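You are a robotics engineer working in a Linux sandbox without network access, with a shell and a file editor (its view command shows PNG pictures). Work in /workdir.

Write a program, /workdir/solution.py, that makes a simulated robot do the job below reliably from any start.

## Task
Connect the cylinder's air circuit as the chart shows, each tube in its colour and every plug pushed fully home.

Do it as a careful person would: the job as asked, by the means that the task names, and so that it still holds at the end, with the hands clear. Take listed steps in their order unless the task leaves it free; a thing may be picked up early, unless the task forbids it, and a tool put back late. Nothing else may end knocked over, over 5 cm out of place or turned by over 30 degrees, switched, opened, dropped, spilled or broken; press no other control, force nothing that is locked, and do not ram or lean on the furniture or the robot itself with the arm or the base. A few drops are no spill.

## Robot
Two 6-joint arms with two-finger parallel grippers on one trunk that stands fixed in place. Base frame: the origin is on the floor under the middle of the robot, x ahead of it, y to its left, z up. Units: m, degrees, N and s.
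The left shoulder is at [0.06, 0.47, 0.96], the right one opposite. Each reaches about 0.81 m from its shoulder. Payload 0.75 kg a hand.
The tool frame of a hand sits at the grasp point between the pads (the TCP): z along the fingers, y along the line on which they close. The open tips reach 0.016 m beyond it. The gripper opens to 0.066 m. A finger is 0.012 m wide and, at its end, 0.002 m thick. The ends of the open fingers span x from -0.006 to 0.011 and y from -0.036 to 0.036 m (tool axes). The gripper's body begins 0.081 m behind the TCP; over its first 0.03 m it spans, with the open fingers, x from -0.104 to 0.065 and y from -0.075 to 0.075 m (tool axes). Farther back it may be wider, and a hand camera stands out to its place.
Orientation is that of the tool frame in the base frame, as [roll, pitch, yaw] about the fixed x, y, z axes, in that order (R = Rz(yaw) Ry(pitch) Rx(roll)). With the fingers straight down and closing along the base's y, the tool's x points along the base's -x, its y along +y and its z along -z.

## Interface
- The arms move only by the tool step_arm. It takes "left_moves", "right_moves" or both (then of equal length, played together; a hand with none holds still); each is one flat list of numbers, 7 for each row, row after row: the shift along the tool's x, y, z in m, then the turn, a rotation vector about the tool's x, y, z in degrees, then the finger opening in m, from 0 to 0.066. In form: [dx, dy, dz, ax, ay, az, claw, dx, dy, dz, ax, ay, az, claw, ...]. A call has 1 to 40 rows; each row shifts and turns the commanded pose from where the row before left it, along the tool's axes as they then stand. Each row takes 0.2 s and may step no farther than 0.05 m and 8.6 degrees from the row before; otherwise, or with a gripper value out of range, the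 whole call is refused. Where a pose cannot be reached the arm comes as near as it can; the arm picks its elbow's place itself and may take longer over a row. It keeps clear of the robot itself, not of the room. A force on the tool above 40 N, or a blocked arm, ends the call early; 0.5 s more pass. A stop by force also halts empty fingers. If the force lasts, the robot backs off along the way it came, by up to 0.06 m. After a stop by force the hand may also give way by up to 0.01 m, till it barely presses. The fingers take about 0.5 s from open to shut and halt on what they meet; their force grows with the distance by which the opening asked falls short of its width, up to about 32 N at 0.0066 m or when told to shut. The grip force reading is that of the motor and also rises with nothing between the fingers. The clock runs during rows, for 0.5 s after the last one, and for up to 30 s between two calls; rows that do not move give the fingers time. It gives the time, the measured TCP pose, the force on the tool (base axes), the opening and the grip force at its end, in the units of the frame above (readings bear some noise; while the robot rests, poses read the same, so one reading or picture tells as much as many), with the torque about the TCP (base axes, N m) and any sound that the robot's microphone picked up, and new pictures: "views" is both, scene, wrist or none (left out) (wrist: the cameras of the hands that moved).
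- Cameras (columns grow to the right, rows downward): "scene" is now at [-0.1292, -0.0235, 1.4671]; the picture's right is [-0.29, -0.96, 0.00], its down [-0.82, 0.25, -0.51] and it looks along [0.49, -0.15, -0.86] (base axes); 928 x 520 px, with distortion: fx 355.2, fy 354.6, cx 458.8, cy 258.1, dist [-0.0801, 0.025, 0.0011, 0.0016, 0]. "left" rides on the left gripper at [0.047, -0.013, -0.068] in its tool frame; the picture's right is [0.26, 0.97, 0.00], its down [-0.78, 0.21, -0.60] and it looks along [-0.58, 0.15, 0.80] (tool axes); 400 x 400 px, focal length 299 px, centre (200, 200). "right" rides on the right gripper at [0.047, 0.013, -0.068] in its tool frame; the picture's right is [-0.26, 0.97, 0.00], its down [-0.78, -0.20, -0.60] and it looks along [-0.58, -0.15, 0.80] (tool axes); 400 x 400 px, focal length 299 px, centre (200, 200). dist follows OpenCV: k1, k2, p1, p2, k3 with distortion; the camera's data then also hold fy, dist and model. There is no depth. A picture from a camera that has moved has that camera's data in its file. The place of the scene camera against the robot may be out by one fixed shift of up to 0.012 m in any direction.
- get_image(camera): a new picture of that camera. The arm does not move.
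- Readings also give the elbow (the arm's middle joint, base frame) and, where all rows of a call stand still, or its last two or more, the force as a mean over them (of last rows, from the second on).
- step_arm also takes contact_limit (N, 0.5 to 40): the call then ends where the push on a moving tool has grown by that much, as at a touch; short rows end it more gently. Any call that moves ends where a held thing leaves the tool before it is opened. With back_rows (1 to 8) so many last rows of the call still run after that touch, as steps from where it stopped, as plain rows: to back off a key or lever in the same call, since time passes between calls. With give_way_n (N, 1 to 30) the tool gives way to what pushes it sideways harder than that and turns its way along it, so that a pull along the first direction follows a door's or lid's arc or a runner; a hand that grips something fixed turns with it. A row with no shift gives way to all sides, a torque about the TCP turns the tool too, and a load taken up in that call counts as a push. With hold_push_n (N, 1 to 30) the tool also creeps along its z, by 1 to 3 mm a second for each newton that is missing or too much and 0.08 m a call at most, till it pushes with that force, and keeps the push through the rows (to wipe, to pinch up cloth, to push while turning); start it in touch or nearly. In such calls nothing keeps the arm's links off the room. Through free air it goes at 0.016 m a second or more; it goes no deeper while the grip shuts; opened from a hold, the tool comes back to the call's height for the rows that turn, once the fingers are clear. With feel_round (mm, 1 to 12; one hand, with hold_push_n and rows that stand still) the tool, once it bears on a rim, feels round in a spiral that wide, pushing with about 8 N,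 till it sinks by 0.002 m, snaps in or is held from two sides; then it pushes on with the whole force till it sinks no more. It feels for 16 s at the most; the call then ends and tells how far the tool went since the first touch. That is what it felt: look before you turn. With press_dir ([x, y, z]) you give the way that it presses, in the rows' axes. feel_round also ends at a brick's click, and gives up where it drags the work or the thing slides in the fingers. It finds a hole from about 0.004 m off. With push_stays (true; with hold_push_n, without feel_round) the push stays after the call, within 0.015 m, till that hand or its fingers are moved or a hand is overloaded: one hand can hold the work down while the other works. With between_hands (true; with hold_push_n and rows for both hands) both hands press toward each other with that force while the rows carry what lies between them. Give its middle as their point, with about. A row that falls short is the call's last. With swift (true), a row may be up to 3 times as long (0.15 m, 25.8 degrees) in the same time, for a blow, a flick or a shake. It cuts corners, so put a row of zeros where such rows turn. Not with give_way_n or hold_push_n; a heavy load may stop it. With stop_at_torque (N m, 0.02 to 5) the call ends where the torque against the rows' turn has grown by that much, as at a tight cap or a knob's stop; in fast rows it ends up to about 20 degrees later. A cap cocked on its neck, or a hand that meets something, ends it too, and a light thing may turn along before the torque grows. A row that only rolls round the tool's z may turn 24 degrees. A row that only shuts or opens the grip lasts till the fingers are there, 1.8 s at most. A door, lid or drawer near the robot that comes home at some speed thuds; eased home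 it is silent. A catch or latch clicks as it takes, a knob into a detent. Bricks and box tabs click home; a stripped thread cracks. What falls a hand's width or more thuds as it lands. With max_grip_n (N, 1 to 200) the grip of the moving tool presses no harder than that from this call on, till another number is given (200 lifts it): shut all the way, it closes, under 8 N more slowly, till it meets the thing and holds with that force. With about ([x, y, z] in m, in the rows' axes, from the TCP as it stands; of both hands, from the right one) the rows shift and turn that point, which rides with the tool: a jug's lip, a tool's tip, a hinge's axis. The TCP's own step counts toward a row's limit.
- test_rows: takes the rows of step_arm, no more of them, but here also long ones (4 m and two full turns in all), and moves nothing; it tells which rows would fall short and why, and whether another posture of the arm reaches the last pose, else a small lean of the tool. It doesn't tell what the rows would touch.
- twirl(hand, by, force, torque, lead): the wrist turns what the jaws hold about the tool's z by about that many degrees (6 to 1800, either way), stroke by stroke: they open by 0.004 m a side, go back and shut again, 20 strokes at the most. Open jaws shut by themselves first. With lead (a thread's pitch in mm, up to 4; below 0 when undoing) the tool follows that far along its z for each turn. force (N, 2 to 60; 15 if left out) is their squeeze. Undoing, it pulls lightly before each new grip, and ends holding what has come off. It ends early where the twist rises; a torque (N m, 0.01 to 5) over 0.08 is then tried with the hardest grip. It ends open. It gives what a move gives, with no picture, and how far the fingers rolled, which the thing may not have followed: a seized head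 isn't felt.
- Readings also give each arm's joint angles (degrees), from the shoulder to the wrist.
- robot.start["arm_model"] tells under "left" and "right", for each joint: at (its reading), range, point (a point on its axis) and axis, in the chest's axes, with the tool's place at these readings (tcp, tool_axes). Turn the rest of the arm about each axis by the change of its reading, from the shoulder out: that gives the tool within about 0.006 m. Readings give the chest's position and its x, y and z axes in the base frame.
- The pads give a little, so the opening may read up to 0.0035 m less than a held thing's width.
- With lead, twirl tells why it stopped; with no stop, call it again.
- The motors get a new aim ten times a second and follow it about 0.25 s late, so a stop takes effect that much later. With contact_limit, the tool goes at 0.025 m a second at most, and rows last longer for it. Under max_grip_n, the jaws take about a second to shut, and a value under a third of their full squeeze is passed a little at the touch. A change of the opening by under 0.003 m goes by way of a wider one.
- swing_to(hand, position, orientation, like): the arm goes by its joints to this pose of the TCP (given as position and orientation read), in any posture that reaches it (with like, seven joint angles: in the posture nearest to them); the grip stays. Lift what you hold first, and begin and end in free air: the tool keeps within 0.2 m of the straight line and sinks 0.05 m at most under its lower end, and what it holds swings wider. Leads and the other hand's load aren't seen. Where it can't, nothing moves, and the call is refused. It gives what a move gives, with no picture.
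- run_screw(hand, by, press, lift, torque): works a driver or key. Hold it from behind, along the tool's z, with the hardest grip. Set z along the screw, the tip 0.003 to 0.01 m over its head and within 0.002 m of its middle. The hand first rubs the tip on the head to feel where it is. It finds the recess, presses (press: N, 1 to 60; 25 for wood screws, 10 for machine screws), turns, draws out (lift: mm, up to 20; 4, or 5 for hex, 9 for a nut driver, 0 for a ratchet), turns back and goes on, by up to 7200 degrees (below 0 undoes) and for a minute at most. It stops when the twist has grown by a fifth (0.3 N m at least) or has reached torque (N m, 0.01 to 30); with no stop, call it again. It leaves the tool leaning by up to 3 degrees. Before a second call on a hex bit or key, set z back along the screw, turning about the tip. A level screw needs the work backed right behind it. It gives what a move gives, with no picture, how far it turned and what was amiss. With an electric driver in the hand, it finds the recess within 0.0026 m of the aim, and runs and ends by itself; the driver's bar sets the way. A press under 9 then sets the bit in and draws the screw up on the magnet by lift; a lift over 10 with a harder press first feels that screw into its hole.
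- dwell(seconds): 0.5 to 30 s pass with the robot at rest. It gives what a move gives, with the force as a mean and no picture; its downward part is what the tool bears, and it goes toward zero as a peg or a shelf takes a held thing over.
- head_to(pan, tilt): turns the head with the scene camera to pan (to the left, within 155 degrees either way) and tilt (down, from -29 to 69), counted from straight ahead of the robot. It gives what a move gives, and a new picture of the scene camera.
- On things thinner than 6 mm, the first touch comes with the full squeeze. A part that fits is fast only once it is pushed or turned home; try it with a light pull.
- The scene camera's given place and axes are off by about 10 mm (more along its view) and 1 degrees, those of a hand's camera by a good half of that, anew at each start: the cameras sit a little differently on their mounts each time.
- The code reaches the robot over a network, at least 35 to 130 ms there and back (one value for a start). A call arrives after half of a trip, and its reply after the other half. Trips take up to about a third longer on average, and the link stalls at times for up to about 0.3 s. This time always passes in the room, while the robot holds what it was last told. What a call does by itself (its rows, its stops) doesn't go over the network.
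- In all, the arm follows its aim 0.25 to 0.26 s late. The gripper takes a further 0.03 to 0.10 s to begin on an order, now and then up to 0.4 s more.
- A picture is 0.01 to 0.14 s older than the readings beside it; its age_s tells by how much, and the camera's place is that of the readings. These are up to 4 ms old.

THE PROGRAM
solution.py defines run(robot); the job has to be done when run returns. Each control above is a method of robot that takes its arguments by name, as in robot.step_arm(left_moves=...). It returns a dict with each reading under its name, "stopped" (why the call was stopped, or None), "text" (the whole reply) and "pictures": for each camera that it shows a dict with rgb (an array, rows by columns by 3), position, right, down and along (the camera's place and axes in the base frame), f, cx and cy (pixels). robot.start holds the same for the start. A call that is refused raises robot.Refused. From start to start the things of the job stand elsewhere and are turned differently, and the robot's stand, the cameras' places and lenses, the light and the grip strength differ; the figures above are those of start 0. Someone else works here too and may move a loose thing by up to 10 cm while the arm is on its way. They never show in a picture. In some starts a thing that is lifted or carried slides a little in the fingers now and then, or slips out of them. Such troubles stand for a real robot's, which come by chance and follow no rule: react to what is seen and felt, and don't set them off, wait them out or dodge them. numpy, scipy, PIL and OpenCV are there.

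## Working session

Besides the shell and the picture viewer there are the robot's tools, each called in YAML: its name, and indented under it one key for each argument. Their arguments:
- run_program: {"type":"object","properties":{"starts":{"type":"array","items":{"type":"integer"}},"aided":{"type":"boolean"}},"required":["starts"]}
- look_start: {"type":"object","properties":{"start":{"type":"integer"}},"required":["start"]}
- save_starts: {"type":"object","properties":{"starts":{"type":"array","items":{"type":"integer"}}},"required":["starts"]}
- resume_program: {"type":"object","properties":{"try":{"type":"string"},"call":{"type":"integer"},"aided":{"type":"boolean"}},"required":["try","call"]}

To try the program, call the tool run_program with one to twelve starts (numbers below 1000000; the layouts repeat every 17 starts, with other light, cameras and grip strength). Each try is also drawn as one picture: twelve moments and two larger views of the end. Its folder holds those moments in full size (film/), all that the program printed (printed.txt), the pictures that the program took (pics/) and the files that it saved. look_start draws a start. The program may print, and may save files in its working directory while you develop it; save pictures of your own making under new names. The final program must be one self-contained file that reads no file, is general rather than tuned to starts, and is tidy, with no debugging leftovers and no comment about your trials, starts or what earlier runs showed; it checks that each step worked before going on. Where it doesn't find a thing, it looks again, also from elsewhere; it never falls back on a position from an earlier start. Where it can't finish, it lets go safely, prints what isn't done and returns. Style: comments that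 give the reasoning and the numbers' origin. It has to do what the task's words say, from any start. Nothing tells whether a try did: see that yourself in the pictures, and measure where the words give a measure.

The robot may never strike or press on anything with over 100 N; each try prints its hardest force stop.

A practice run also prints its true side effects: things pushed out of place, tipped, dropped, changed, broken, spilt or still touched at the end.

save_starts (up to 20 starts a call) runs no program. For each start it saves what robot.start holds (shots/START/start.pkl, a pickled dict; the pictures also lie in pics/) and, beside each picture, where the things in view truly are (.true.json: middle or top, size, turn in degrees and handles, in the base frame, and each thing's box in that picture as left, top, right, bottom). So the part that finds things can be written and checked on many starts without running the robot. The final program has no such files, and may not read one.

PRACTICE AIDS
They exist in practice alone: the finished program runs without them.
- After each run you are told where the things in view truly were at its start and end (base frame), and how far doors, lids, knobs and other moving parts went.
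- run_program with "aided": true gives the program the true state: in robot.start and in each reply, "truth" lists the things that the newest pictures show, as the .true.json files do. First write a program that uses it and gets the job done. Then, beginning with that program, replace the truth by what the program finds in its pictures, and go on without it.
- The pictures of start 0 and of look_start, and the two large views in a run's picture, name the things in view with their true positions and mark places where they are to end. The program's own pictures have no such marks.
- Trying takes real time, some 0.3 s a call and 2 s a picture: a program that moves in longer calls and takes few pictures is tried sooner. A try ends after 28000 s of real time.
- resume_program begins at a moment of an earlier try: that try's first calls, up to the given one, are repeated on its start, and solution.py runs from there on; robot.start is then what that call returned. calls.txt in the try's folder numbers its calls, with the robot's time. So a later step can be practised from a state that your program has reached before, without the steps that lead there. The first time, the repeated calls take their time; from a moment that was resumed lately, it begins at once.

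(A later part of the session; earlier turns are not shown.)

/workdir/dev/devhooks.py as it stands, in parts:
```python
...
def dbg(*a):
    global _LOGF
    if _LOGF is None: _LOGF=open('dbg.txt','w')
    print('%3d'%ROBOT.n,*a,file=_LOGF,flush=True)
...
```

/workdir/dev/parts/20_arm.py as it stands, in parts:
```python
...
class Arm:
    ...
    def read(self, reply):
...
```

run_program:
  starts: [108,114,120,122,127,129,133,132]
  aided: true

```text
start 108: the program ran to its end; ended at 3766 s after 2113 calls; force stops 0; side effects: none; picture: runs/029_start108/film.png
truly, at the start (base frame, m): blue air tube middle [0.346, 0.346, 0.744]; blue tube plug middle [0.295, 0.247, 0.746], turned -15.0 degrees; blue tube plug middle [0.346, 0.233, 0.747], turned -11.0 degrees; blue air tube middle [0.53, -0.425, 0.743]; blue tube plug middle [0.488, -0.321, 0.746], turned 8.0 degrees; blue tube plug middle [0.54, -0.313, 0.746], turned 8.0 degrees; yellow air tube middle [0.39, -0.395, 0.743]; yellow tube plug middle [0.387, -0.283, 0.746], turned -12.0 degrees; yellow tube plug middle [0.438, -0.294, 0.746], turned -12.0 degrees; red air tube middle [0.481, 0.316, 0.743]; red tube plug middle [0.526, 0.213, 0.746], turned 36.0 degrees; red tube plug middle [0.567, 0.244, 0.746], turned 36.0 degrees; red air tube middle [0.387, 0.314, 0.744]; red tube plug middle [0.427, 0.206, 0.746], turned 29.0 degrees; red tube plug middle [0.466, 0.238, 0.746], turned 31.0 degrees; circuit chart middle [0.734, -0.16, 0.873], turned -88.0 degrees
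truly, at the end (base frame, m): blue air tube middle [0.381, 0.135, 0.79]; blue tube plug middle [0.346, 0.09, 0.799], turned -136.0 degrees; blue tube plug middle [0.431, 0.07, 0.8], turned -164.0 degrees; blue air tube middle [0.375, -0.042, 0.81]; blue tube plug middle [0.355, -0.138, 0.8], turned 77.0 degrees; blue tube plug middle [0.346, 0.04, 0.799], turned 95.0 degrees; yellow air tube middle [0.478, -0.03, 0.825]; yellow tube plug middle [0.381, -0.074, 0.8], turned 80.0 degrees; yellow tube plug middle [0.431, 0.029, 0.799], turned 26.0 degrees; red air tube middle [0.665, 0.034, 0.794]; red tube plug middle [0.521, -0.005, 0.799], turned 144.0 degrees; red air tube middle [0.463, -0.261, 0.783]; red tube plug middle [0.445, -0.367, 0.747], turned 77.0 degrees; red tube plug middle [0.521, -0.125, 0.8], turned 123.0 degrees
Not done: the red tube between R and M2.
Not done: the red tube between C and M4.

start 114: the program ran to its end; ended at 3267 s after 1698 calls; force stops 0; side effects: none; picture: runs/029_start114/film.png
truly, at the start (base frame, m): blue air tube middle [0.266, 0.315, 0.743]; blue tube plug middle [0.292, 0.206, 0.746], turned 27.0 degrees; blue tube plug middle [0.338, 0.229, 0.746], turned 27.0 degrees; blue air tube middle [0.455, -0.367, 0.743]; blue tube plug middle [0.472, -0.256, 0.746], turned -22.0 degrees; blue tube plug middle [0.52, -0.276, 0.746], turned -22.0 degrees; yellow air tube middle [0.263, -0.383, 0.743]; yellow tube plug middle [0.271, -0.271, 0.746], turned -17.0 degrees; yellow tube plug middle [0.321, -0.286, 0.746], turned -17.0 degrees; red air tube middle [0.528, 0.34, 0.743]; red tube plug middle [0.488, 0.236, 0.746], turned -8.0 degrees; red tube plug middle [0.539, 0.229, 0.746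], turned -8.0 degrees; red air tube middle [0.42, 0.312, 0.743]; red tube plug middle [0.395, 0.203, 0.746], turned 0.0 degrees; red tube plug middle [0.447, 0.203, 0.746], turned 0.0 degrees; circuit chart middle [0.705, -0.016, 0.873], turned -84.0 degrees
truly, at the end (base frame, m): blue air tube middle [0.358, -0.079, 0.811]; blue tube plug middle [0.346, 0.04, 0.799], turned -150.0 degrees; blue tube plug middle [0.355, -0.138, 0.8], turned 165.0 degrees; blue air tube middle [0.352, 0.036, 0.806]; blue tube plug middle [0.346, 0.09, 0.799], turned -53.0 degrees; blue tube plug middle [0.431, 0.07, 0.799], turned 116.0 degrees; yellow air tube middle [0.399, 0.037, 0.795]; yellow tube plug middle [0.381, -0.074, 0.799], turned 155.0 degrees; yellow tube plug middle [0.304, 0.082, 0.765], turned 134.0 degrees; red air tube middle [0.439, -0.044, 0.803]; red tube plug middle [0.521, -0.005, 0.799], turned 159.0 degrees; red tube plug middle [0.407, -0.116, 0.799], turned 69.0 degrees; red air tube middle [0.467, -0.186, 0.791]; red tube plug middle [0.407, -0.162, 0.8], turned -48.0 degrees; red tube plug middle [0.521, -0.125, 0.8], turned 45.0 degrees
Not done: the yellow tube between M14 and P2.

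start 120: the program ran to its end; ended at 2440 s after 1265 calls; force stops 0; side effects: none; picture: runs/029_start120/film.png
truly, at the start (base frame, m): blue air tube middle [0.417, 0.315, 0.743]; blue tube plug middle [0.346, 0.229, 0.746], turned -26.0 degrees; blue tube plug middle [0.392, 0.206, 0.746], turned -26.0 degrees; blue air tube middle [0.665, -0.395, 0.743]; blue tube plug middle [0.656, -0.283, 0.746], turned -9.0 degrees; blue tube plug middle [0.707, -0.291, 0.746], turned -9.0 degrees; yellow air tube middle [0.574, -0.368, 0.743]; yellow tube plug middle [0.494, -0.289, 0.746], turned 32.0 degrees; yellow tube plug middle [0.538, -0.262, 0.746], turned 32.0 degrees; red air tube middle [0.662, 0.316, 0.743]; red tube plug middle [0.605, 0.22, 0.746], turned -17.0 degrees; red tube plug middle [0.655, 0.204, 0.746], turned -17.0 degrees; red air tube middle [0.511, 0.36, 0.743]; red tube plug middle [0.497, 0.249, 0.746], turned 6.0 degrees; red tube plug middle [0.549, 0.255, 0.746], turned 6.0 degrees
truly, at the end (base frame, m): blue air tube middle [0.532, 0.128, 0.822]; blue tube plug middle [0.531, 0.07, 0.799], turned 150.0 degrees; blue tube plug middle [0.446, 0.09, 0.799], turned -62.0 degrees; blue air tube middle [0.497, -0.074, 0.841]; blue tube plug middle [0.455, -0.138, 0.799], turned 81.0 degrees; blue tube plug middle [0.446, 0.04, 0.799], turned -98.0 degrees; yellow air tube middle [0.558, -0.049, 0.815]; yellow tube plug middle [0.481, -0.074, 0.799], turned 85.0 degrees; yellow tube plug middle [0.578, 0.056, 0.767], turned -103.0 degrees; red air tube middle [0.526, -0.056, 0.81]; red tube plug middle [0.621, -0.005, 0.8], turned -174.0 degrees; red tube plug middle [0.507, -0.116, 0.799], turned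 58.0 degrees; red air tube middle [0.53, -0.149, 0.816]; red tube plug middle [0.621, -0.125, 0.799], turned 88.0 degrees; red tube plug middle [0.507, -0.162, 0.799], turned -79.0 degrees
Not done: the yellow tube between M14 and P2.

start 122: the program ran to its end; ended at 2275 s after 1193 calls; force stops 1, the hardest at 40 N; side effects: none; picture: runs/029_start122/film.png
truly, at the start (base frame, m): blue air tube middle [0.389, 0.521, 0.744]; blue tube plug middle [0.353, 0.415, 0.746], turned -5.0 degrees; blue tube plug middle [0.405, 0.41, 0.746], turned -5.0 degrees; blue air tube middle [0.609, -0.223, 0.743]; blue tube plug middle [0.548, -0.128, 0.746], turned 20.0 degrees; blue tube plug middle [0.597, -0.111, 0.746], turned 20.0 degrees; yellow air tube middle [0.438, -0.229, 0.743]; yellow tube plug middle [0.362, -0.147, 0.746], turned 29.0 degrees; yellow tube plug middle [0.407, -0.121, 0.746], turned 29.0 degrees; red air tube middle [0.601, 0.501, 0.743]; red tube plug middle [0.551, 0.4, 0.746], turned -13.0 degrees; red tube plug middle [0.602, 0.388, 0.746], turned -13.0 degrees; red air tube middle [0.406, 0.452, 0.743]; red tube plug middle [0.373, 0.344, 0.746], turned -4.0 degrees; red tube plug middle [0.425, 0.341, 0.746], turned -4.0 degrees
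truly, at the end (base frame, m): blue air tube middle [0.377, 0.076, 0.801]; blue tube plug middle [0.396, 0.19, 0.799], turned -5.0 degrees; blue tube plug middle [0.405, 0.012, 0.799], turned -49.0 degrees; blue air tube middle [0.405, 0.273, 0.792]; blue tube plug middle [0.396, 0.24, 0.799], turned -70.0 degrees; blue tube plug middle [0.481, 0.22, 0.8], turned -167.0 degrees; yellow air tube middle [0.481, 0.179, 0.825]; yellow tube plug middle [0.431, 0.076, 0.799], turned 147.0 degrees; yellow tube plug middle [0.481, 0.178, 0.8], turned 126.0 degrees; red air tube middle [0.503, 0.117, 0.809]; red tube plug middle [0.571, 0.145, 0.799], turned -175.0 degrees; red tube plug middle [0.457, 0.034, 0.8], turned -23.0 degrees; red air tube middle [0.492, -0.015, 0.809]; red tube plug middle [0.571, 0.025, 0.799], turned 141.0 degrees; red tube plug middle [0.457, -0.012, 0.799], turned -53.0 degrees

start 127: the program ran to its end; ended at 3232 s after 1724 calls; force stops 1, the hardest at 46 N; side effects: none; picture: runs/029_start127/film.png
truly, at the start (base frame, m): blue air tube middle [0.341, 0.418, 0.743]; blue tube plug middle [0.303, 0.312, 0.746], turned -6.0 degrees; blue tube plug middle [0.355, 0.307, 0.746], turned -6.0 degrees; blue air tube middle [0.458, -0.356, 0.743]; blue tube plug middle [0.474, -0.245, 0.746], turned -22.0 degrees; blue tube plug middle [0.522, -0.264, 0.746], turned -22.0 degrees; yellow air tube middle [0.376, -0.33, 0.743]; yellow tube plug middle [0.346, -0.222, 0.746], turned 2.0 degrees; yellow tube plug middle [0.398, -0.22, 0.746], turned 2.0 degrees; red air tube middle [0.615, 0.333, 0.743]; red tube plug middle [0.555, 0.242, 0.746], turned -24.0 degrees; red tube plug middle [0.603, 0.221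, 0.746], turned -24.0 degrees; red air tube middle [0.476, 0.375, 0.743]; red tube plug middle [0.425, 0.275, 0.746], turned -14.0 degrees; red tube plug middle [0.475, 0.263, 0.746], turned -14.0 degrees; circuit chart middle [0.741, 0.112, 0.873], turned -91.0 degrees
truly, at the end (base frame, m): blue air tube middle [0.413, 0.163, 0.791]; blue tube plug middle [0.395, 0.058, 0.79], turned -51.0 degrees; blue tube plug middle [0.346, 0.14, 0.8], turned 178.0 degrees; blue air tube middle [0.374, -0.023, 0.823]; blue tube plug middle [0.355, -0.088, 0.8], turned 74.0 degrees; blue tube plug middle [0.346, 0.09, 0.799], turned 85.0 degrees; yellow air tube middle [0.369, 0.018, 0.805]; yellow tube plug middle [0.381, -0.024, 0.799], turned 89.0 degrees; yellow tube plug middle [0.431, 0.078, 0.799], turned -154.0 degrees; red air tube middle [0.449, -0.075, 0.804]; red tube plug middle [0.521, -0.075, 0.799], turned 30.0 degrees; red tube plug middle [0.407, -0.112, 0.8], turned 60.0 degrees; red air tube middle [0.458, 0.159, 0.792]; red tube plug middle [0.446, 0.252, 0.747], turned 91.0 degrees; red tube plug middle [0.521, 0.045, 0.799], turned -116.0 degrees
Not done: the red tube between C and M4.
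Not done: the blue tube between P1 and A.

start 129: the program ran to its end; ended at 4555 s after 2164 calls; force stops 0; side effects: none; picture: runs/029_start129/film.png
truly, at the start (base frame, m): blue air tube middle [0.463, 0.429, 0.743]; blue tube plug middle [0.394, 0.341, 0.746], turned -25.0 degrees; blue tube plug middle [0.441, 0.319, 0.746], turned -25.0 degrees; blue air tube middle [0.61, -0.325, 0.743]; blue tube plug middle [0.582, -0.216, 0.746], turned 1.0 degrees; blue tube plug middle [0.634, -0.215, 0.746], turned 1.0 degrees; yellow air tube middle [0.503, -0.306, 0.743]; yellow tube plug middle [0.457, -0.204, 0.746], turned 11.0 degrees; yellow tube plug middle [0.508, -0.195, 0.746], turned 11.0 degrees; red air tube middle [0.703, 0.443, 0.743]; red tube plug middle [0.632, 0.356, 0.746], turned -26.0 degrees; red tube plug middle [0.678, 0.333, 0.746], turned -26.0 degrees; red air tube middle [0.547, 0.441, 0.743]; red tube plug middle [0.521, 0.332, 0.746], turned 0.0 degrees; red tube plug middle [0.573, 0.332, 0.746], turned 0.0 degrees
truly, at the end (base frame, m): blue air tube middle [0.455, 0.101, 0.828]; blue tube plug middle [0.446, 0.14, 0.799], turned 14.0 degrees; blue tube plug middle [0.455, -0.038, 0.799], turned -78.0 degrees; blue air tube middle [0.47, 0.141, 0.799]; blue tube plug middle [0.446, 0.19, 0.799], turned -65.0 degrees; blue tube plug middle [0.531, 0.17, 0.8], turned 168.0 degrees; yellow air tube middle [0.518, 0.046, 0.806]; yellow tube plug middle [0.521, -0.094, 0.765], turned -95.0 degrees; yellow tube plug middle [0.531, 0.128, 0.799], turned -170.0 degrees; red air tube middle [0.693, 0.212, 0.772]; red tube plug middle [0.621, 0.095, 0.8], turned 180.0 degrees; red tube plug middle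 [0.795, 0.366, 0.747], turned 162.0 degrees; red air tube middle [0.509, -0.039, 0.811]; red tube plug middle [0.507, -0.062, 0.799], turned -47.0 degrees; red tube plug middle [0.621, -0.025, 0.8], turned 53.0 degrees
Not done: the red tube between C and M4.
Not done: the yellow tube between M14 and P2.

start 133: the program ran to its end; ended at 2109 s after 1141 calls; force stops 0; side effects: none; picture: runs/029_start133/film.png
truly, at the start (base frame, m): blue air tube middle [0.317, 0.313, 0.743]; blue tube plug middle [0.332, 0.202, 0.746], turned 21.0 degrees; blue tube plug middle [0.38, 0.221, 0.746], turned 21.0 degrees; blue air tube middle [0.596, -0.419, 0.743]; blue tube plug middle [0.517, -0.339, 0.746], turned 31.0 degrees; blue tube plug middle [0.561, -0.312, 0.746], turned 31.0 degrees; yellow air tube middle [0.353, -0.388, 0.743]; yellow tube plug middle [0.312, -0.284, 0.746], turned 8.0 degrees; yellow tube plug middle [0.363, -0.276, 0.746], turned 8.0 degrees; red air tube middle [0.57, 0.317, 0.743]; red tube plug middle [0.544, 0.208, 0.746], turned 0.0 degrees; red tube plug middle [0.596, 0.208, 0.746], turned 0.0 degrees; red air tube middle [0.492, 0.328, 0.743]; red tube plug middle [0.448, 0.225, 0.746], turned -10.0 degrees; red tube plug middle [0.499, 0.216, 0.746], turned -10.0 degrees; circuit chart middle [0.758, 0.07, 0.873], turned -96.0 degrees
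truly, at the end (base frame, m): blue air tube middle [0.494, 0.093, 0.811]; blue tube plug middle [0.396, 0.09, 0.799], turned 145.0 degrees; blue tube plug middle [0.481, 0.07, 0.799], turned -35.0 degrees; blue air tube middle [0.437, -0.08, 0.84]; blue tube plug middle [0.405, -0.138, 0.799], turned 89.0 degrees; blue tube plug middle [0.396, 0.04, 0.799], turned -47.0 degrees; yellow air tube middle [0.469, -0.07, 0.813]; yellow tube plug middle [0.431, -0.074, 0.799], turned -84.0 degrees; yellow tube plug middle [0.481, 0.028, 0.8], turned -3.0 degrees; red air tube middle [0.529, -0.181, 0.806]; red tube plug middle [0.457, -0.162, 0.799], turned -68.0 degrees; red tube plug middle [0.571, -0.125, 0.8], turned 60.0 degrees; red air tube middle [0.538, -0.093, 0.815]; red tube plug middle [0.571, -0.005, 0.799], turned 75.0 degrees; red tube plug middle [0.457, -0.116, 0.799], turned -56.0 degrees

start 132: the program ran to its end; ended at 4172 s after 2220 calls; force stops 2, the hardest at 66 N; side effects: none; picture: runs/029_start132/film.png
truly, at the start (base frame, m): blue air tube middle [0.397, 0.308, 0.743]; blue tube plug middle [0.377, 0.199, 0.746], turned 2.0 degrees; blue tube plug middle [0.428, 0.201, 0.746], turned 5.0 degrees; blue air tube middle [0.594, -0.437, 0.743]; blue tube plug middle [0.609, -0.326, 0.746], turned -21.0 degrees; blue tube plug middle [0.658, -0.345, 0.746], turned -21.0 degrees; yellow air tube middle [0.404, -0.419, 0.743]; yellow tube plug middle [0.413, -0.308, 0.746], turned -18.0 degrees; yellow tube plug middle [0.463, -0.324, 0.746], turned -18.0 degrees; red air tube middle [0.563, 0.292, 0.743]; red tube plug middle [0.602, 0.187, 0.746], turned 34.0 degrees; red tube plug middle [0.645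, 0.216, 0.746], turned 34.0 degrees; red air tube middle [0.476, 0.253, 0.743]; red tube plug middle [0.485, 0.141, 0.746], turned 16.0 degrees; red tube plug middle [0.534, 0.157, 0.746], turned 19.0 degrees
truly, at the end (base frame, m): blue air tube middle [0.451, -0.012, 0.803]; blue tube plug middle [0.446, 0.04, 0.799], turned -6.0 degrees; blue tube plug middle [0.531, 0.02, 0.799], turned 150.0 degrees; blue air tube middle [0.43, -0.112, 0.806]; blue tube plug middle [0.445, -0.01, 0.8], turned -112.0 degrees; blue tube plug middle [0.455, -0.188, 0.799], turned 71.0 degrees; yellow air tube middle [0.509, -0.125, 0.823]; yellow tube plug middle [0.531, -0.022, 0.799], turned 14.0 degrees; yellow tube plug middle [0.481, -0.124, 0.799], turned 53.0 degrees; red air tube middle [0.485, -0.044, 0.788]; red tube plug middle [0.423, 0.075, 0.763], turned 111.0 degrees; red tube plug middle [0.507, -0.166, 0.799], turned 41.0 degrees; red air tube middle [0.556, -0.259, 0.824]; red tube plug middle [0.621, -0.175, 0.799], turned -1.0 degrees; red tube plug middle [0.507, -0.212, 0.799], turned -121.0 degrees
Not done: the red tube between C and M4.
```

```bash
cd /workdir; cat > dev/seq.py <<'EOF'
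import glob,re,sys,collections
tot=collections.Counter()
for d in sorted(sum((glob.glob('/workdir/runs/%s_start*'%a) for a in sys.argv[1:]),[])):
    L=open(d+'/dbg.txt').read().split('\n'); idx=[i for i,l in enumerate(L) if l[3:].lstrip('0123456789').startswith((' MOVE',' RECHECK'))]+[len(L)]
    out=[]; 
    for i,j in zip(idx,idx[1:]):
        seg=L[i:j]; T='\n'.join(seg); n=seg[0].split()[0]
        if 'RECHECK' in seg[0]: k='R'; port=seg[0].split()[2]
        else:
            m=re.search(r'MOVE (\w+) (plug in|hand over|lay down|drag) (\w+) (\w+)',seg[0]); k={'plug in':'p','hand over':'h','lay down':'l','drag':'d'}[m[2]]; port=m[4]
        if k=='d':
            g=re.search(r'dragged ([\d.]+)',T); r='+' if g and float(g[1])>0.003 else '~' if g else '0' if ' shut ' in T else '?'
        else: r='S' if 'heard: snap' in T else 'X' if 'DROP' in T else '+' if 'put down' in T else '0' if 'missed' in T else '^' if ' down [' in T else '-' if re.search(r'grasp \(',T) else 'n' if 'grasp None' in T else '?'
        tot[k+r]+=1; w=k+r+'P'*('heard: pop' in T)+'!'*('passed its limit' in T)+'E'*('EXC' in T)
        out.append(w+('%s@%s'%(port,n) if r=='X' else port if r=='S' else ''))
    o=[]
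    for w in out:
        if o and o[-1][0]==w: o[-1][1]+=1
        else: o.append([w,1])
    print(d.split('start')[1],' '.join(w+('*%d'%c if c>1 else '') for w,c in o))
print(sorted(tot.items()))
EOF
python3 dev/seq.py 029
```

```text
108 hSR pXM2@102 pn d~ l? d0 p? d? d0 l? p? d0*2 l? p- d~ p? l0 l? p? d0 l+ p? pn*2 l+ p? p^ l+ p? p+ pSC p0 pXM4@618 d?*2 l? d? d+ d?*4 l? d?*12 l? d?*3 pSM14 pXP2@1231 d+ d?*3 p? d0 p? l+ p+ pSP2 p+*2 pSP1 l+ pXA@1763 d0 d+ l^ d? d0 d~ p? l+ pSA pSM1 pXB@2040 d~ pSB
114 hSR pXM2@100 d~ p^ p0 d0 l^ d0 p0 d0 p? l? p0 l? p? l? d0*2 p0 d~ pSM2 pSC pXM4@522 l+ p+ pSM4 pXM14@663 pSM14 pXP2@726 d?*2 l^ p^ d? l^ l? p? p^ d?*2 p? l? d?*2 p^ d? p? l? l^ pn d?*2 l^ p^ d? l^ pXP1@1257 hSP1 pXA@1345 pn l+ pSA hn hXM1@1430 d0*2 d~ p-*2 pSM1 pXB@1598 d0 l?*2 d+ pSB
120 hSR pXM2@113 d0 d+ pSM2 pSC pXM4@243 d~ d+ p? l+ pSM4 pSM14 pXP2@443 ln l?*2 p- pn*2 l- pn*2 ln*2 pn ln l? ln pn p- l0 l? pn p? ln pn l?*2 l-*2 pn pSP1 pXA@1048 l^*2 l+ pSA pSM1 pXB@1219 pSB
122 pSR pXM2@74 p- pSM2 pSC pXM4@199 pSM4 hXP2@254 h+*3 pSP2 pXM14@420 d+ d~*2 d?*2 l? p? d+ d0! pSM14 p+*2 pXP1@888 hSP1 pXA@983 d0 d? d+ pSA pSM1 pXB@1142 pSB
127 hXR@34 hSM2 p? pXR@153 pSR d+ pSC pXM4@272 d0*3 d? l? p?*3 l?*4 p? d0 p?*2 d0 p? d0! p? d0 l? d0 d~ l0*2 l+ pSM14 pXP2@863 p? d?*3 pSP2 pXP1@1025 pSA pXP1@1080 d+ d~ l? d0 p? d0*2 l- l^ l- d~ d? l? d? l? d0 l? p? l? p? d?*2 l- d? d~ d? l0 pSM1 pXB@1597 d+ d? l? d+ pSB
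129 hSR pXM2@92 d+ l+ pSM2 l+ pSC pXM4@250 l?*4 p? l? p? pn p- l? ln pn p- ln l?*2 ln pn p? ln*2 l? p- p? l? p- l? hSP2 pXM14@804 p? l? p?*2 l0 l+ l? p? l? l0 p? l0 p? l? p? l0 l+ l0*3 p? l? pn*2 l? pn*2 l? pXP1@1440 hSP1 pXA@1525 d0 d+ l+ pSA h? p? l+ pSB pXM1@1731 p?*3 l? p0 p?*2 l? l- l? l- p?*2 l? p? l?*3 p?*2 l?*3 l- pSM1
132 hXR@34 pSR pXM2@118 d0 p? d~ pSM2 hSM4 pXC@310 l- p?*2 l?*2 l- p? l- l? p0 l- l?*2 p? p- l? p? ln l? p? l- pn p? p- p?*2 l? pn pXM14@777 h+ pSM14 pXP2@862 d?*2 l0 d?*3 l- d?*6 l? pn l0 l? d? l- d? l^ d?*2 l^ l+ pSP2 pXP1@1365 pSP1 pXA@1420 d0*2 pSA pXM1@1500 pSM1 pXB@1575 d?*2 d0 l0 d+P! d0 R? p- d? p- d? l^ d?*4 d0 p?*2 l? p? d?*4 p- d? d~ pSR l0 pSB
133 hSR pXM2@96 d~ l? d+ p?*2 l? d+ pSM2 pXC@275 pSM4 pXC@329 p+ pSC pXM14@441 l0 d+ p^ h+ p0 pSM14 pXP2@590 l? p? d0 d? l? p?*2 d0 p?*2 d0 p+ pSP2 p+ pSA pXP1@925 d~ d? l+ pSP1 pSM1 pXB@1085 pSB
[('R?', 1), ('d+', 19), ('d0', 41), ('d?', 82), ('d~', 18), ('h+', 5), ('h?', 1), ('hS', 11), ('hX', 4), ('hn', 1), ('l+', 19), ('l-', 16), ('l0', 17), ('l?', 77), ('l^', 13), ('ln', 12), ('p+', 10), ('p-', 15), ('p0', 8), ('p?', 74), ('pS', 61), ('pX', 50), ('p^', 7), ('pn', 24)]
```

```bash
cd /workdir; ls dev dev/parts dev/exp runs | head -120; wc -l dev/parts/*.py; cat dev/build.sh
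```

```text
dev:
ba0.py
ba1.py
base0.py
build.sh
devhooks.py
edit.py
exp
ins.py
lib.py
mont.py
names.py
parts
parts_024
parts_026
parts_028
plot.py
portset.py
pushes.py
seq.py
tails.py
truth.py

dev/exp:
body.py
data.py
drop.py
mech.py
rock.py

dev/parts:
10_geometry.py
20_arm.py
30_bench.py
35_plan.py
40_vision.py
50_hand.py
60_job.py

runs:
002_start0
003_start0
004_start0
005_start0
006_start0
007_start0
008_start0
008_start5
009_start0
010_start0
010_start7
011_start0
011_start17
011_start34
012_start0
013_start0
013_start2
014_start0
014_start2
015_start0
015_start1
015_start10
015_start13
015_start15
015_start16
015_start2
015_start3
015_start6
015_start7
016_start0
016_start7
017_start0
017_start7
018_start7
019_start0
019_start7
020_start0
020_start7
021_start0
022_start0
022_start13
022_start15
022_start16
022_start3
023_start103
023_start104
023_start106
023_start107
023_start108
023_start109
023_start110
023_start111
023_start112
023_start15
023_start16
023_start3
024_start110
024_start111
024_start113
024_start114
024_start115
024_start116
024_start119
024_start15
024_start16
024_start3
025_start113
025_start120
025_start121
025_start16
026_start122
026_start123
026_start124
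026_start125
026_start126
026_start127
026_start128
026_start129
026_start130
026_start131
    76 dev/parts/10_geometry.py
   275 dev/parts/20_arm.py
   139 dev/parts/30_bench.py
   219 dev/parts/35_plan.py
   429 dev/parts/40_vision.py
   491 dev/parts/50_hand.py
   312 dev/parts/60_job.py
  1941 total
#!/bin/bash
# build.sh dev [experiment.py] | build.sh
cd /workdir/dev
if [ -n "$1" ]; then cat parts/*.py devhooks.py $2 > ../solution.py; else cat parts/*.py | grep -v '#D$' > ../solution.py; fi
python3 -m py_compile ../solution.py
```

```bash
cd /workdir; cat dev/parts/60_job.py
```

```text
# ---------------------------------------------------------------------------------------------------- The job

# What may be a plug, and the doubt of it, which counts like a cost. Below SURE there is none to speak of.
Sighting = namedtuple("Sighting", "doubt plug")
SURE, HOPELESS = 6, 75
Move = namedtuple("Move", "cost kind sighting grasp ways route")
# Each further handling is a further chance of a slip, and weighs more than an awkward grasp.
EFFORT = {"plug in": 0, "hand over": 5, "lay down": 9, "drag": 12}
# A plug on the board may lie at any height, which leaves its place unsure among the parts and the seated plugs.
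ON_BOARD = 5
# A tube takes two steps if all goes well.
MOST_STEPS = 30


class Job:
    """Decides on each next step from new pictures, and has the hands carry it out."""

    def __init__(self, robot):
        self.robot = robot
        self.hands = {side: Hand(robot, side) for side in SHOULDER}
        self.bench, self.scene_shift, self.scene_turn = None, np.zeros(3), NO_TURN
        # The moves made so far, the plugs as the hands' cameras saw them, and the places where those saw none.
        self.tried, self.inspected, self.absent = [], [], []
        # For each colour, where its plugs lay before the present tube was taken up.
        self.lay_before = {colour: [] for colour in COLOURS}

    def park(self):
        for hand in self.hands.values():
            hand.park(self.bench)

    def scene(self):
        """A view of the whole bench. The chart stands loose, so it is found anew each time."""
        self.park()
        view = View(self.robot.get_image(camera="scene")["pictures"]["scene"], self.scene_shift, self.scene_turn)
        match, *chart = find_chart(view, self.bench.origin)
        dbg('chart %.2f' % match, mm(chart[0] - self.bench.origin), chart[1], *['%s %.2f' % (n + '*' * (n in self.bench.plugged), stands_in(view, self.bench, n)) for n in PORTS]) #D
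        # Its thin lines match about 0.4.
        if match > 0.2:
            self.bench.chart, self.bench.chart_yaw = chart
        self.bench.lying = [plug for colour in COLOURS for doubt, plug in self.sightings(view, colour) if not doubt]
        return view

    def views(self):
        """The scene camera's view and then, for as long as more are asked for, the hands' views from either side."""
        yield self.scene()
        for hand in self.hands.values():
            for aside in (0.05, 0.28):
                yield hand.look_over(self.bench, self.bench.origin + BOARD_MIDDLE + [0.01, aside * hand.outward, 0])
            hand.park(self.bench)

    def survey(self):
        """Finds board and chart, and brings the three cameras into agreement about them. True if that worked."""
        self.park()
        for pan, tilt in ((0, 48), (8, 42), (-8, 54)):
            view = View(self.robot.head_to(pan=pan, tilt=tilt)["pictures"]["scene"])
            # The board is looked for wherever both arms could work on it.
            origin = find_marked(view, BOARD_MARKS, (0.25, 0.65), (-0.35, 0.3), PORT_TOP, [0])[1]
            origin, turn, match = fit_board(view, origin, view.place, 0.008, 0.8)
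            if match > 0.5:
                break
        else:
            return False
        # The board is level and of known height, so what the fit says otherwise is the camera's error.
        given, shift, origin = view.axes, UP * (PORT_TOP - origin[2]), at_height(origin, PORT_TOP)
        view.axes, view.place = turn.T @ given, view.place + shift
        _, chart, yaw = find_chart(view, origin)
        self.bench = Bench(origin, chart, yaw)
        for hand in self.hands.values():
            if not hand.survey(self.bench):
                return False
            hand.park(self.bench)
        # The two arms together know better where the board is than the scene camera does.
        error = np.mean([hand.offset for hand in self.hands.values()], 0) * [1, 1, 0]
        self.bench = Bench(origin + error, chart + error, yaw)
        for hand in self.hands.values():
            hand.offset -= error
        self.scene_shift, self.scene_turn = (shift + error) @ given, given.T @ view.axes
        dbg('bench', self.bench.origin.round(3), 'scene error', mm(error), [mm(h.offset) for h in self.hands.values()]) #D
        return True

    def sightings(self, view, colour):
        """The six likeliest lying plugs of a colour on this bench."""
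        bench, found = self.bench, []
        for match, plug in find_lying(view, colour, bench):
            if match < 0.45 or np.any(np.abs(plug.middle - bench.origin - [0.03, 0.04, 0])[:2] > [0.29, 0.55]):
                continue
            # A bend of tube matches better from close by, and where it arches over the board.
            if view.pixel_size(plug.middle) < 0.0015:
                beyond_doubt = 0.9
            else:
                beyond_doubt = 0.8 if bench.height(plug.middle) > TABLE else 0.64
            doubt = 90 * max(beyond_doubt - match, 0) + 30 * sum(distance(plug.middle, p) < 0.012 for p in self.absent)
            tip = next((seen.tip for seen in reversed(self.inspected) if lie_alike(seen, plug)), plug.tip)
            if doubt < HOPELESS and len(found) < 6:
                found.append(Sighting(doubt, Plug(plug.middle, tip)))
        dbg_pic(view, 'scene_' + colour, [p.middle + p.tip * d for c, p in found for d in (0, 0.02) if c < SURE], [p.middle for c, p in found if c >= SURE]) #D
        return found

    def without_loose_tube(self, view, colour, anchor, found):
        """These sightings without the plugs of the other tube of their colour, which is still loose.

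        Those lie as they lay. If they have been moved, a line of colour still joins them to each other better
        than to the port. Unless both are thus known, the rest count by how well they are joined to the port.
        """
        sure = np.array([doubt < SURE for doubt, _ in found])
        loose = np.array([any(lie_alike(plug, old) for old in self.lay_before[colour]) for _, plug in found])
        gaps = gaps_between(view, colour, [self.bench.port(anchor) + UP * 0.02] + [sleeve_of(p) for _, p in found])
        if (loose & sure).sum() < 2:
            to_mate = np.where(sure & ~np.eye(len(found), dtype=bool), gaps[1:, 1:], np.inf).min(1)
            loose |= to_mate < gaps[0, 1:]
        weight = 6 if (loose & sure).sum() < 2 else 0
        dbg('  loose', *['%.1f (%d,%d) %s %d;' % (c, *mm(p.middle - self.bench.origin)[:2], 'L' * int(l), g) for (c, p), l, g in zip(found, loose, gaps[0, 1:])]) #D
        return [Sighting(doubt + weight * gap, plug)
                for (doubt, plug), gap, is_loose in zip(found, gaps[0, 1:], loose) if not is_loose]

    def next_plugs(self, view, colour, anchor):
        """The sightings that can be the next plug: any of its colour, or with an `anchor`, that tube's other end."""
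        bench, found = self.bench, self.sightings(view, colour)
        if not anchor:
            return found
        if found and sum(c == colour and name not in bench.plugged for name, c in PORT_COLOUR.items()) > 1:
            found = self.without_loose_tube(view, colour, anchor, found)
        # Pulled straight, a tube reaches 0.06 m farther than it lies by itself.
        return [seen for seen in found if distance(seen.plug.middle, bench.port(anchor)) < TETHER + 0.06]

    def moves(self, sightings, ports):
        """All that can be done next with one of these plugs: plug it in, hand its tube over, or lay it elsewhere."""
        bench, anchor, found = self.bench, self.bench.anchor(ports), []
        lifts = [(seen, way, best_grasp(bench, seen.plug, [way], tight=True))
                 for seen, way in product(sightings, CARRYING_WAYS)]

        def add(kind, seen, grasp, ways, route, site_cost=0):
            cost = EFFORT[kind] + seen.doubt + grasp.cost + route.cost + site_cost
            cost += ON_BOARD * (bench.height(seen.plug.middle) > TABLE)
            found.append(Move(cost, kind, seen, grasp, ways, route))

        for route in routes(bench, ports):
            kinds = {"plug in": route.ways}
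            if not anchor:
                kinds["hand over"] = [way for way in LIFTING_WAYS if way.hand != route.hand]
            for seen, (kind, ways) in product(sightings, kinds.items()):
                if grasp := best_grasp(bench, seen.plug, ways):
                    add(kind, seen, grasp, ways, route)
            sites = resting_sites(bench, anchor, route.ways)
            laying = {way: laying_site(bench, sites, way) for way in CARRYING_WAYS}
            for seen, way, grasp in lifts:
                if grasp and laying[way]:
                    add("lay down", seen, grasp, [way], route, laying[way][0])
        return found

    def drags(self, view, colour, ports):
        """The moves that drag a tube by a free stretch. The worse that is joined to the tube's port, the more doubt."""
        bench, anchor, found = self.bench, self.bench.anchor(ports), []
        stretches = [stretch for stretch in find_stretches(view, colour, bench)
                     if not bench.near_finished(stretch.middle, colour)
                     and not (anchor and distance(stretch.middle, bench.port(anchor)) > TETHER)]
        if not stretches or any(shows_plugged(view, bench, name) for name in set(ports) - bench.plugged):
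            return found
        doubts = np.zeros(len(stretches))
        if anchor:
            doubts = gaps_between(view, colour, [bench.port(anchor) + UP * 0.02] + [s.middle for s in stretches])[0, 1:]
        dbg_pic(view, 'stretches', [s.middle + s.tip * d for s in stretches for d in (-0.005, 0.005)]) #D
        ends = [(cost, route._replace(site=site)) for route in routes(bench, ports)
                for cost, site in resting_sites(bench, anchor, route.ways)]
        ends.sort(key=lambda pair: pair[0])
        for (doubt, stretch), hand, turn in product(zip(doubts, stretches), SHOULDER, (0, 180)):
            stretch, ways = turned(stretch, turn), ways_of(hand, CARRYING_WAYS)
            grasp = best_grasp(bench, stretch, ways, rolls=(0,))
            end = grasp and next((pair for pair in ends if can_drag(bench, stretch, grasp, pair[1].site)), None)
            if end:
                cost = EFFORT["drag"] + doubt + grasp.cost + end[0] / 2
                found.append(Move(cost, "drag", Sighting(doubt, stretch), grasp, ways, end[1]))
        dbg('  drags', len(stretches), doubts, ['%.0f' % m.cost for m in found]) #D
        return found

    def rank(self, move):
        """A move's cost. What has been tried, and has not brought the plug home, gives way; most at one place."""
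        return move.cost + sum(
            1 + 4 * lie_alike(old.sighting.plug, move.sighting.plug) for old in self.tried
            if (old.kind, old.grasp.hand, old.route.port) == (move.kind, move.grasp.hand, move.route.port))

    def choose(self, colour, ports):
        """The best next move for a tube, or None. Looks from further places until that move's plug is beyond doubt."""
        anchor, views, moves, move = self.bench.anchor(ports), [], [], None
        for view in self.views():
            sightings = self.next_plugs(view, colour, anchor)
            dbg('scene', colour, *['%.1f (%d,%d) %d;' % (c, *mm(p.middle - self.bench.origin)[:2], bearing(p.tip)) for c, p in sightings]) #D
            if not anchor:
                self.lay_before[colour] = (self.lay_before[colour] if views else []) + [plug for _, plug in sightings]
            views.append(view)
            moves += self.moves(sightings, ports) if sightings else []
            move = min(moves, key=self.rank, default=None)
            if move and move.sighting.doubt < SURE:
                break
        self.park()
        if not move or self.rank(move) > EFFORT["drag"]:
            move = min(moves + self.drags(views[0], colour, ports), key=self.rank, default=None)
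        return move

    def take(self, move, colour):
        """Has the move's hand look closely at the plug and pick it up. True if it then holds it."""
        bench, picker, plug = self.bench, self.hands[move.grasp.hand], move.sighting.plug
        seen = picker.inspect(bench, colour, plug, move.grasp)
        if not seen:
            self.absent.append(plug.middle)
            return False
        # The scene camera tells best how far the plug lies from the board, the hand's camera how it is turned.
        inspected = Plug(plug.middle, heading(bearing(seen.tip)))
        self.inspected.append(inspected)
        grasp = best_grasp(bench, inspected, ways_of(picker.hand, move.ways), tight=move.kind == "lay down")
        if not grasp and angle_between(inspected.tip, plug.tip) < 5:
            grasp = move.grasp
        dbg('  grasp', grasp and tuple(grasp[1:])) #D
        if not grasp:
            return False
        if not picker.pick(bench, colour, seen, grasp):
            bench.missed.append((inspected, grasp))
            return False
        return True

    def make(self, move, colour):
        """Carries out a move as far as it goes well. A plug that is only to be laid down stays in the hand."""
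        bench, route, hand = self.bench, move.route, self.hands[move.route.hand]
        self.tried.append(move)
        if move.kind == "drag":
            self.hands[move.grasp.hand].drag(bench, colour, move.sighting.plug, move.grasp, route.site)
            return
        if not self.take(move, colour) or move.kind == "lay down":
            return
        if move.kind == "hand over" and not hand.take_over(bench, colour, self.hands[move.grasp.hand]):
            return
        if not route.site or hand.lay_tail(bench, route.site, bench.port(route.port)):
            hand.insert(bench, colour, route.port)

    def empty_hands(self, ports, ways):
        """Lays a plug that is still held where it is well grasped in one of these ways."""
        for hand in self.hands.values():
            if hand.held:
                hand.put_down(self.bench, self.bench.anchor(ports), ways)

    def settle_doubt(self, colour, ports, name):
        """Has the nearer hand try the plug that may stand in a port."""
        bench = self.bench
        bench.doubtful.discard(name)
        bench.plugged.discard(name)
        ways = plugging_ways(bench, name)
        dbg('RECHECK', name, ways[:1]) #D
        if ways:
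            way = min(ways, key=lambda way: way.cost + 10 * distance(bench.port(name), SHOULDER[way.hand]))
            self.park()
            self.hands[way.hand].push_again(bench, colour, name, way.slant)
            self.empty_hands(ports, ways)

    def advance(self, colour, ports):
        """One step toward connecting a tube. It begins and ends with empty hands."""
        bench = self.bench
        self.empty_hands(ports, CARRYING_WAYS)
        if doubted := [name for name in ports if name in bench.doubtful]:
            self.settle_doubt(colour, ports, doubted[0])
        elif move := self.choose(colour, ports):
            dbg('MOVE', colour, move.kind, move.route.hand, move.route.port, '%.1f' % move.cost, tuple(move.grasp[1:]), mm(move.sighting.plug.middle - bench.origin), move.route.site and (mm(move.route.site.middle - bench.origin)[:2], round(bearing(move.route.site.tip)))) #D
            self.make(move, colour)
            self.empty_hands(ports, move.route.ways)
        else:
            # A plug that lies nowhere may already stand in its port.
            view = self.scene()
            bench.doubtful |= {name for name in set(ports) - bench.plugged if shows_plugged(view, bench, name)}

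    def check_pops(self, ports):
        """After a pop, doubts the plugs that no longer show in their ports, or else those of the handled tube."""
        if any(hand.popped for hand in self.hands.values()):
            bench, view = self.bench, self.scene()
            missing = {name for name in bench.plugged if not shows_plugged(view, bench, name)}
            bench.doubtful |= missing or bench.plugged & set(ports)
            for hand in self.hands.values():
                hand.popped = False

    def unfinished(self):
        return [tube for tube in CIRCUIT if not set(tube[1:]) <= self.bench.plugged - self.bench.doubtful]

    def connect_all(self):
        """Works on the first tube that is not done, until each is done or has used up its steps."""
        steps = dict.fromkeys(CIRCUIT, 0)
        while tubes := [tube for tube in self.unfinished() if steps[tube] < MOST_STEPS]:
            colour, *ports = tubes[0]
            steps[tubes[0]] += 1
            try:
                self.advance(colour, ports)
                self.check_pops(ports)
            except Exception as error:
                import traceback; dbg('!! EXC', traceback.format_exc()) #D
                # The next step starts from new pictures, so one that breaks off need not end the job.
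                print(f"A step with the {colour} tube broke off: {error}")

    def withdraw(self):
        """Leaves the hands open, empty and clear of the bench."""
        for hand in self.hands.values():
            if hand.held:
                hand.let_go()
        self.park()


def run(robot):
    job = Job(robot)
    if not any(job.survey() for _ in range(2)):
        job.withdraw()
        print("Not done: the board was not found, so no tube is connected.")
        return
    job.connect_all()
    job.withdraw()
    for colour, *ports in job.unfinished():
        print(f"Not done: the {colour} tube between {ports[0]} and {ports[1]}.")
```

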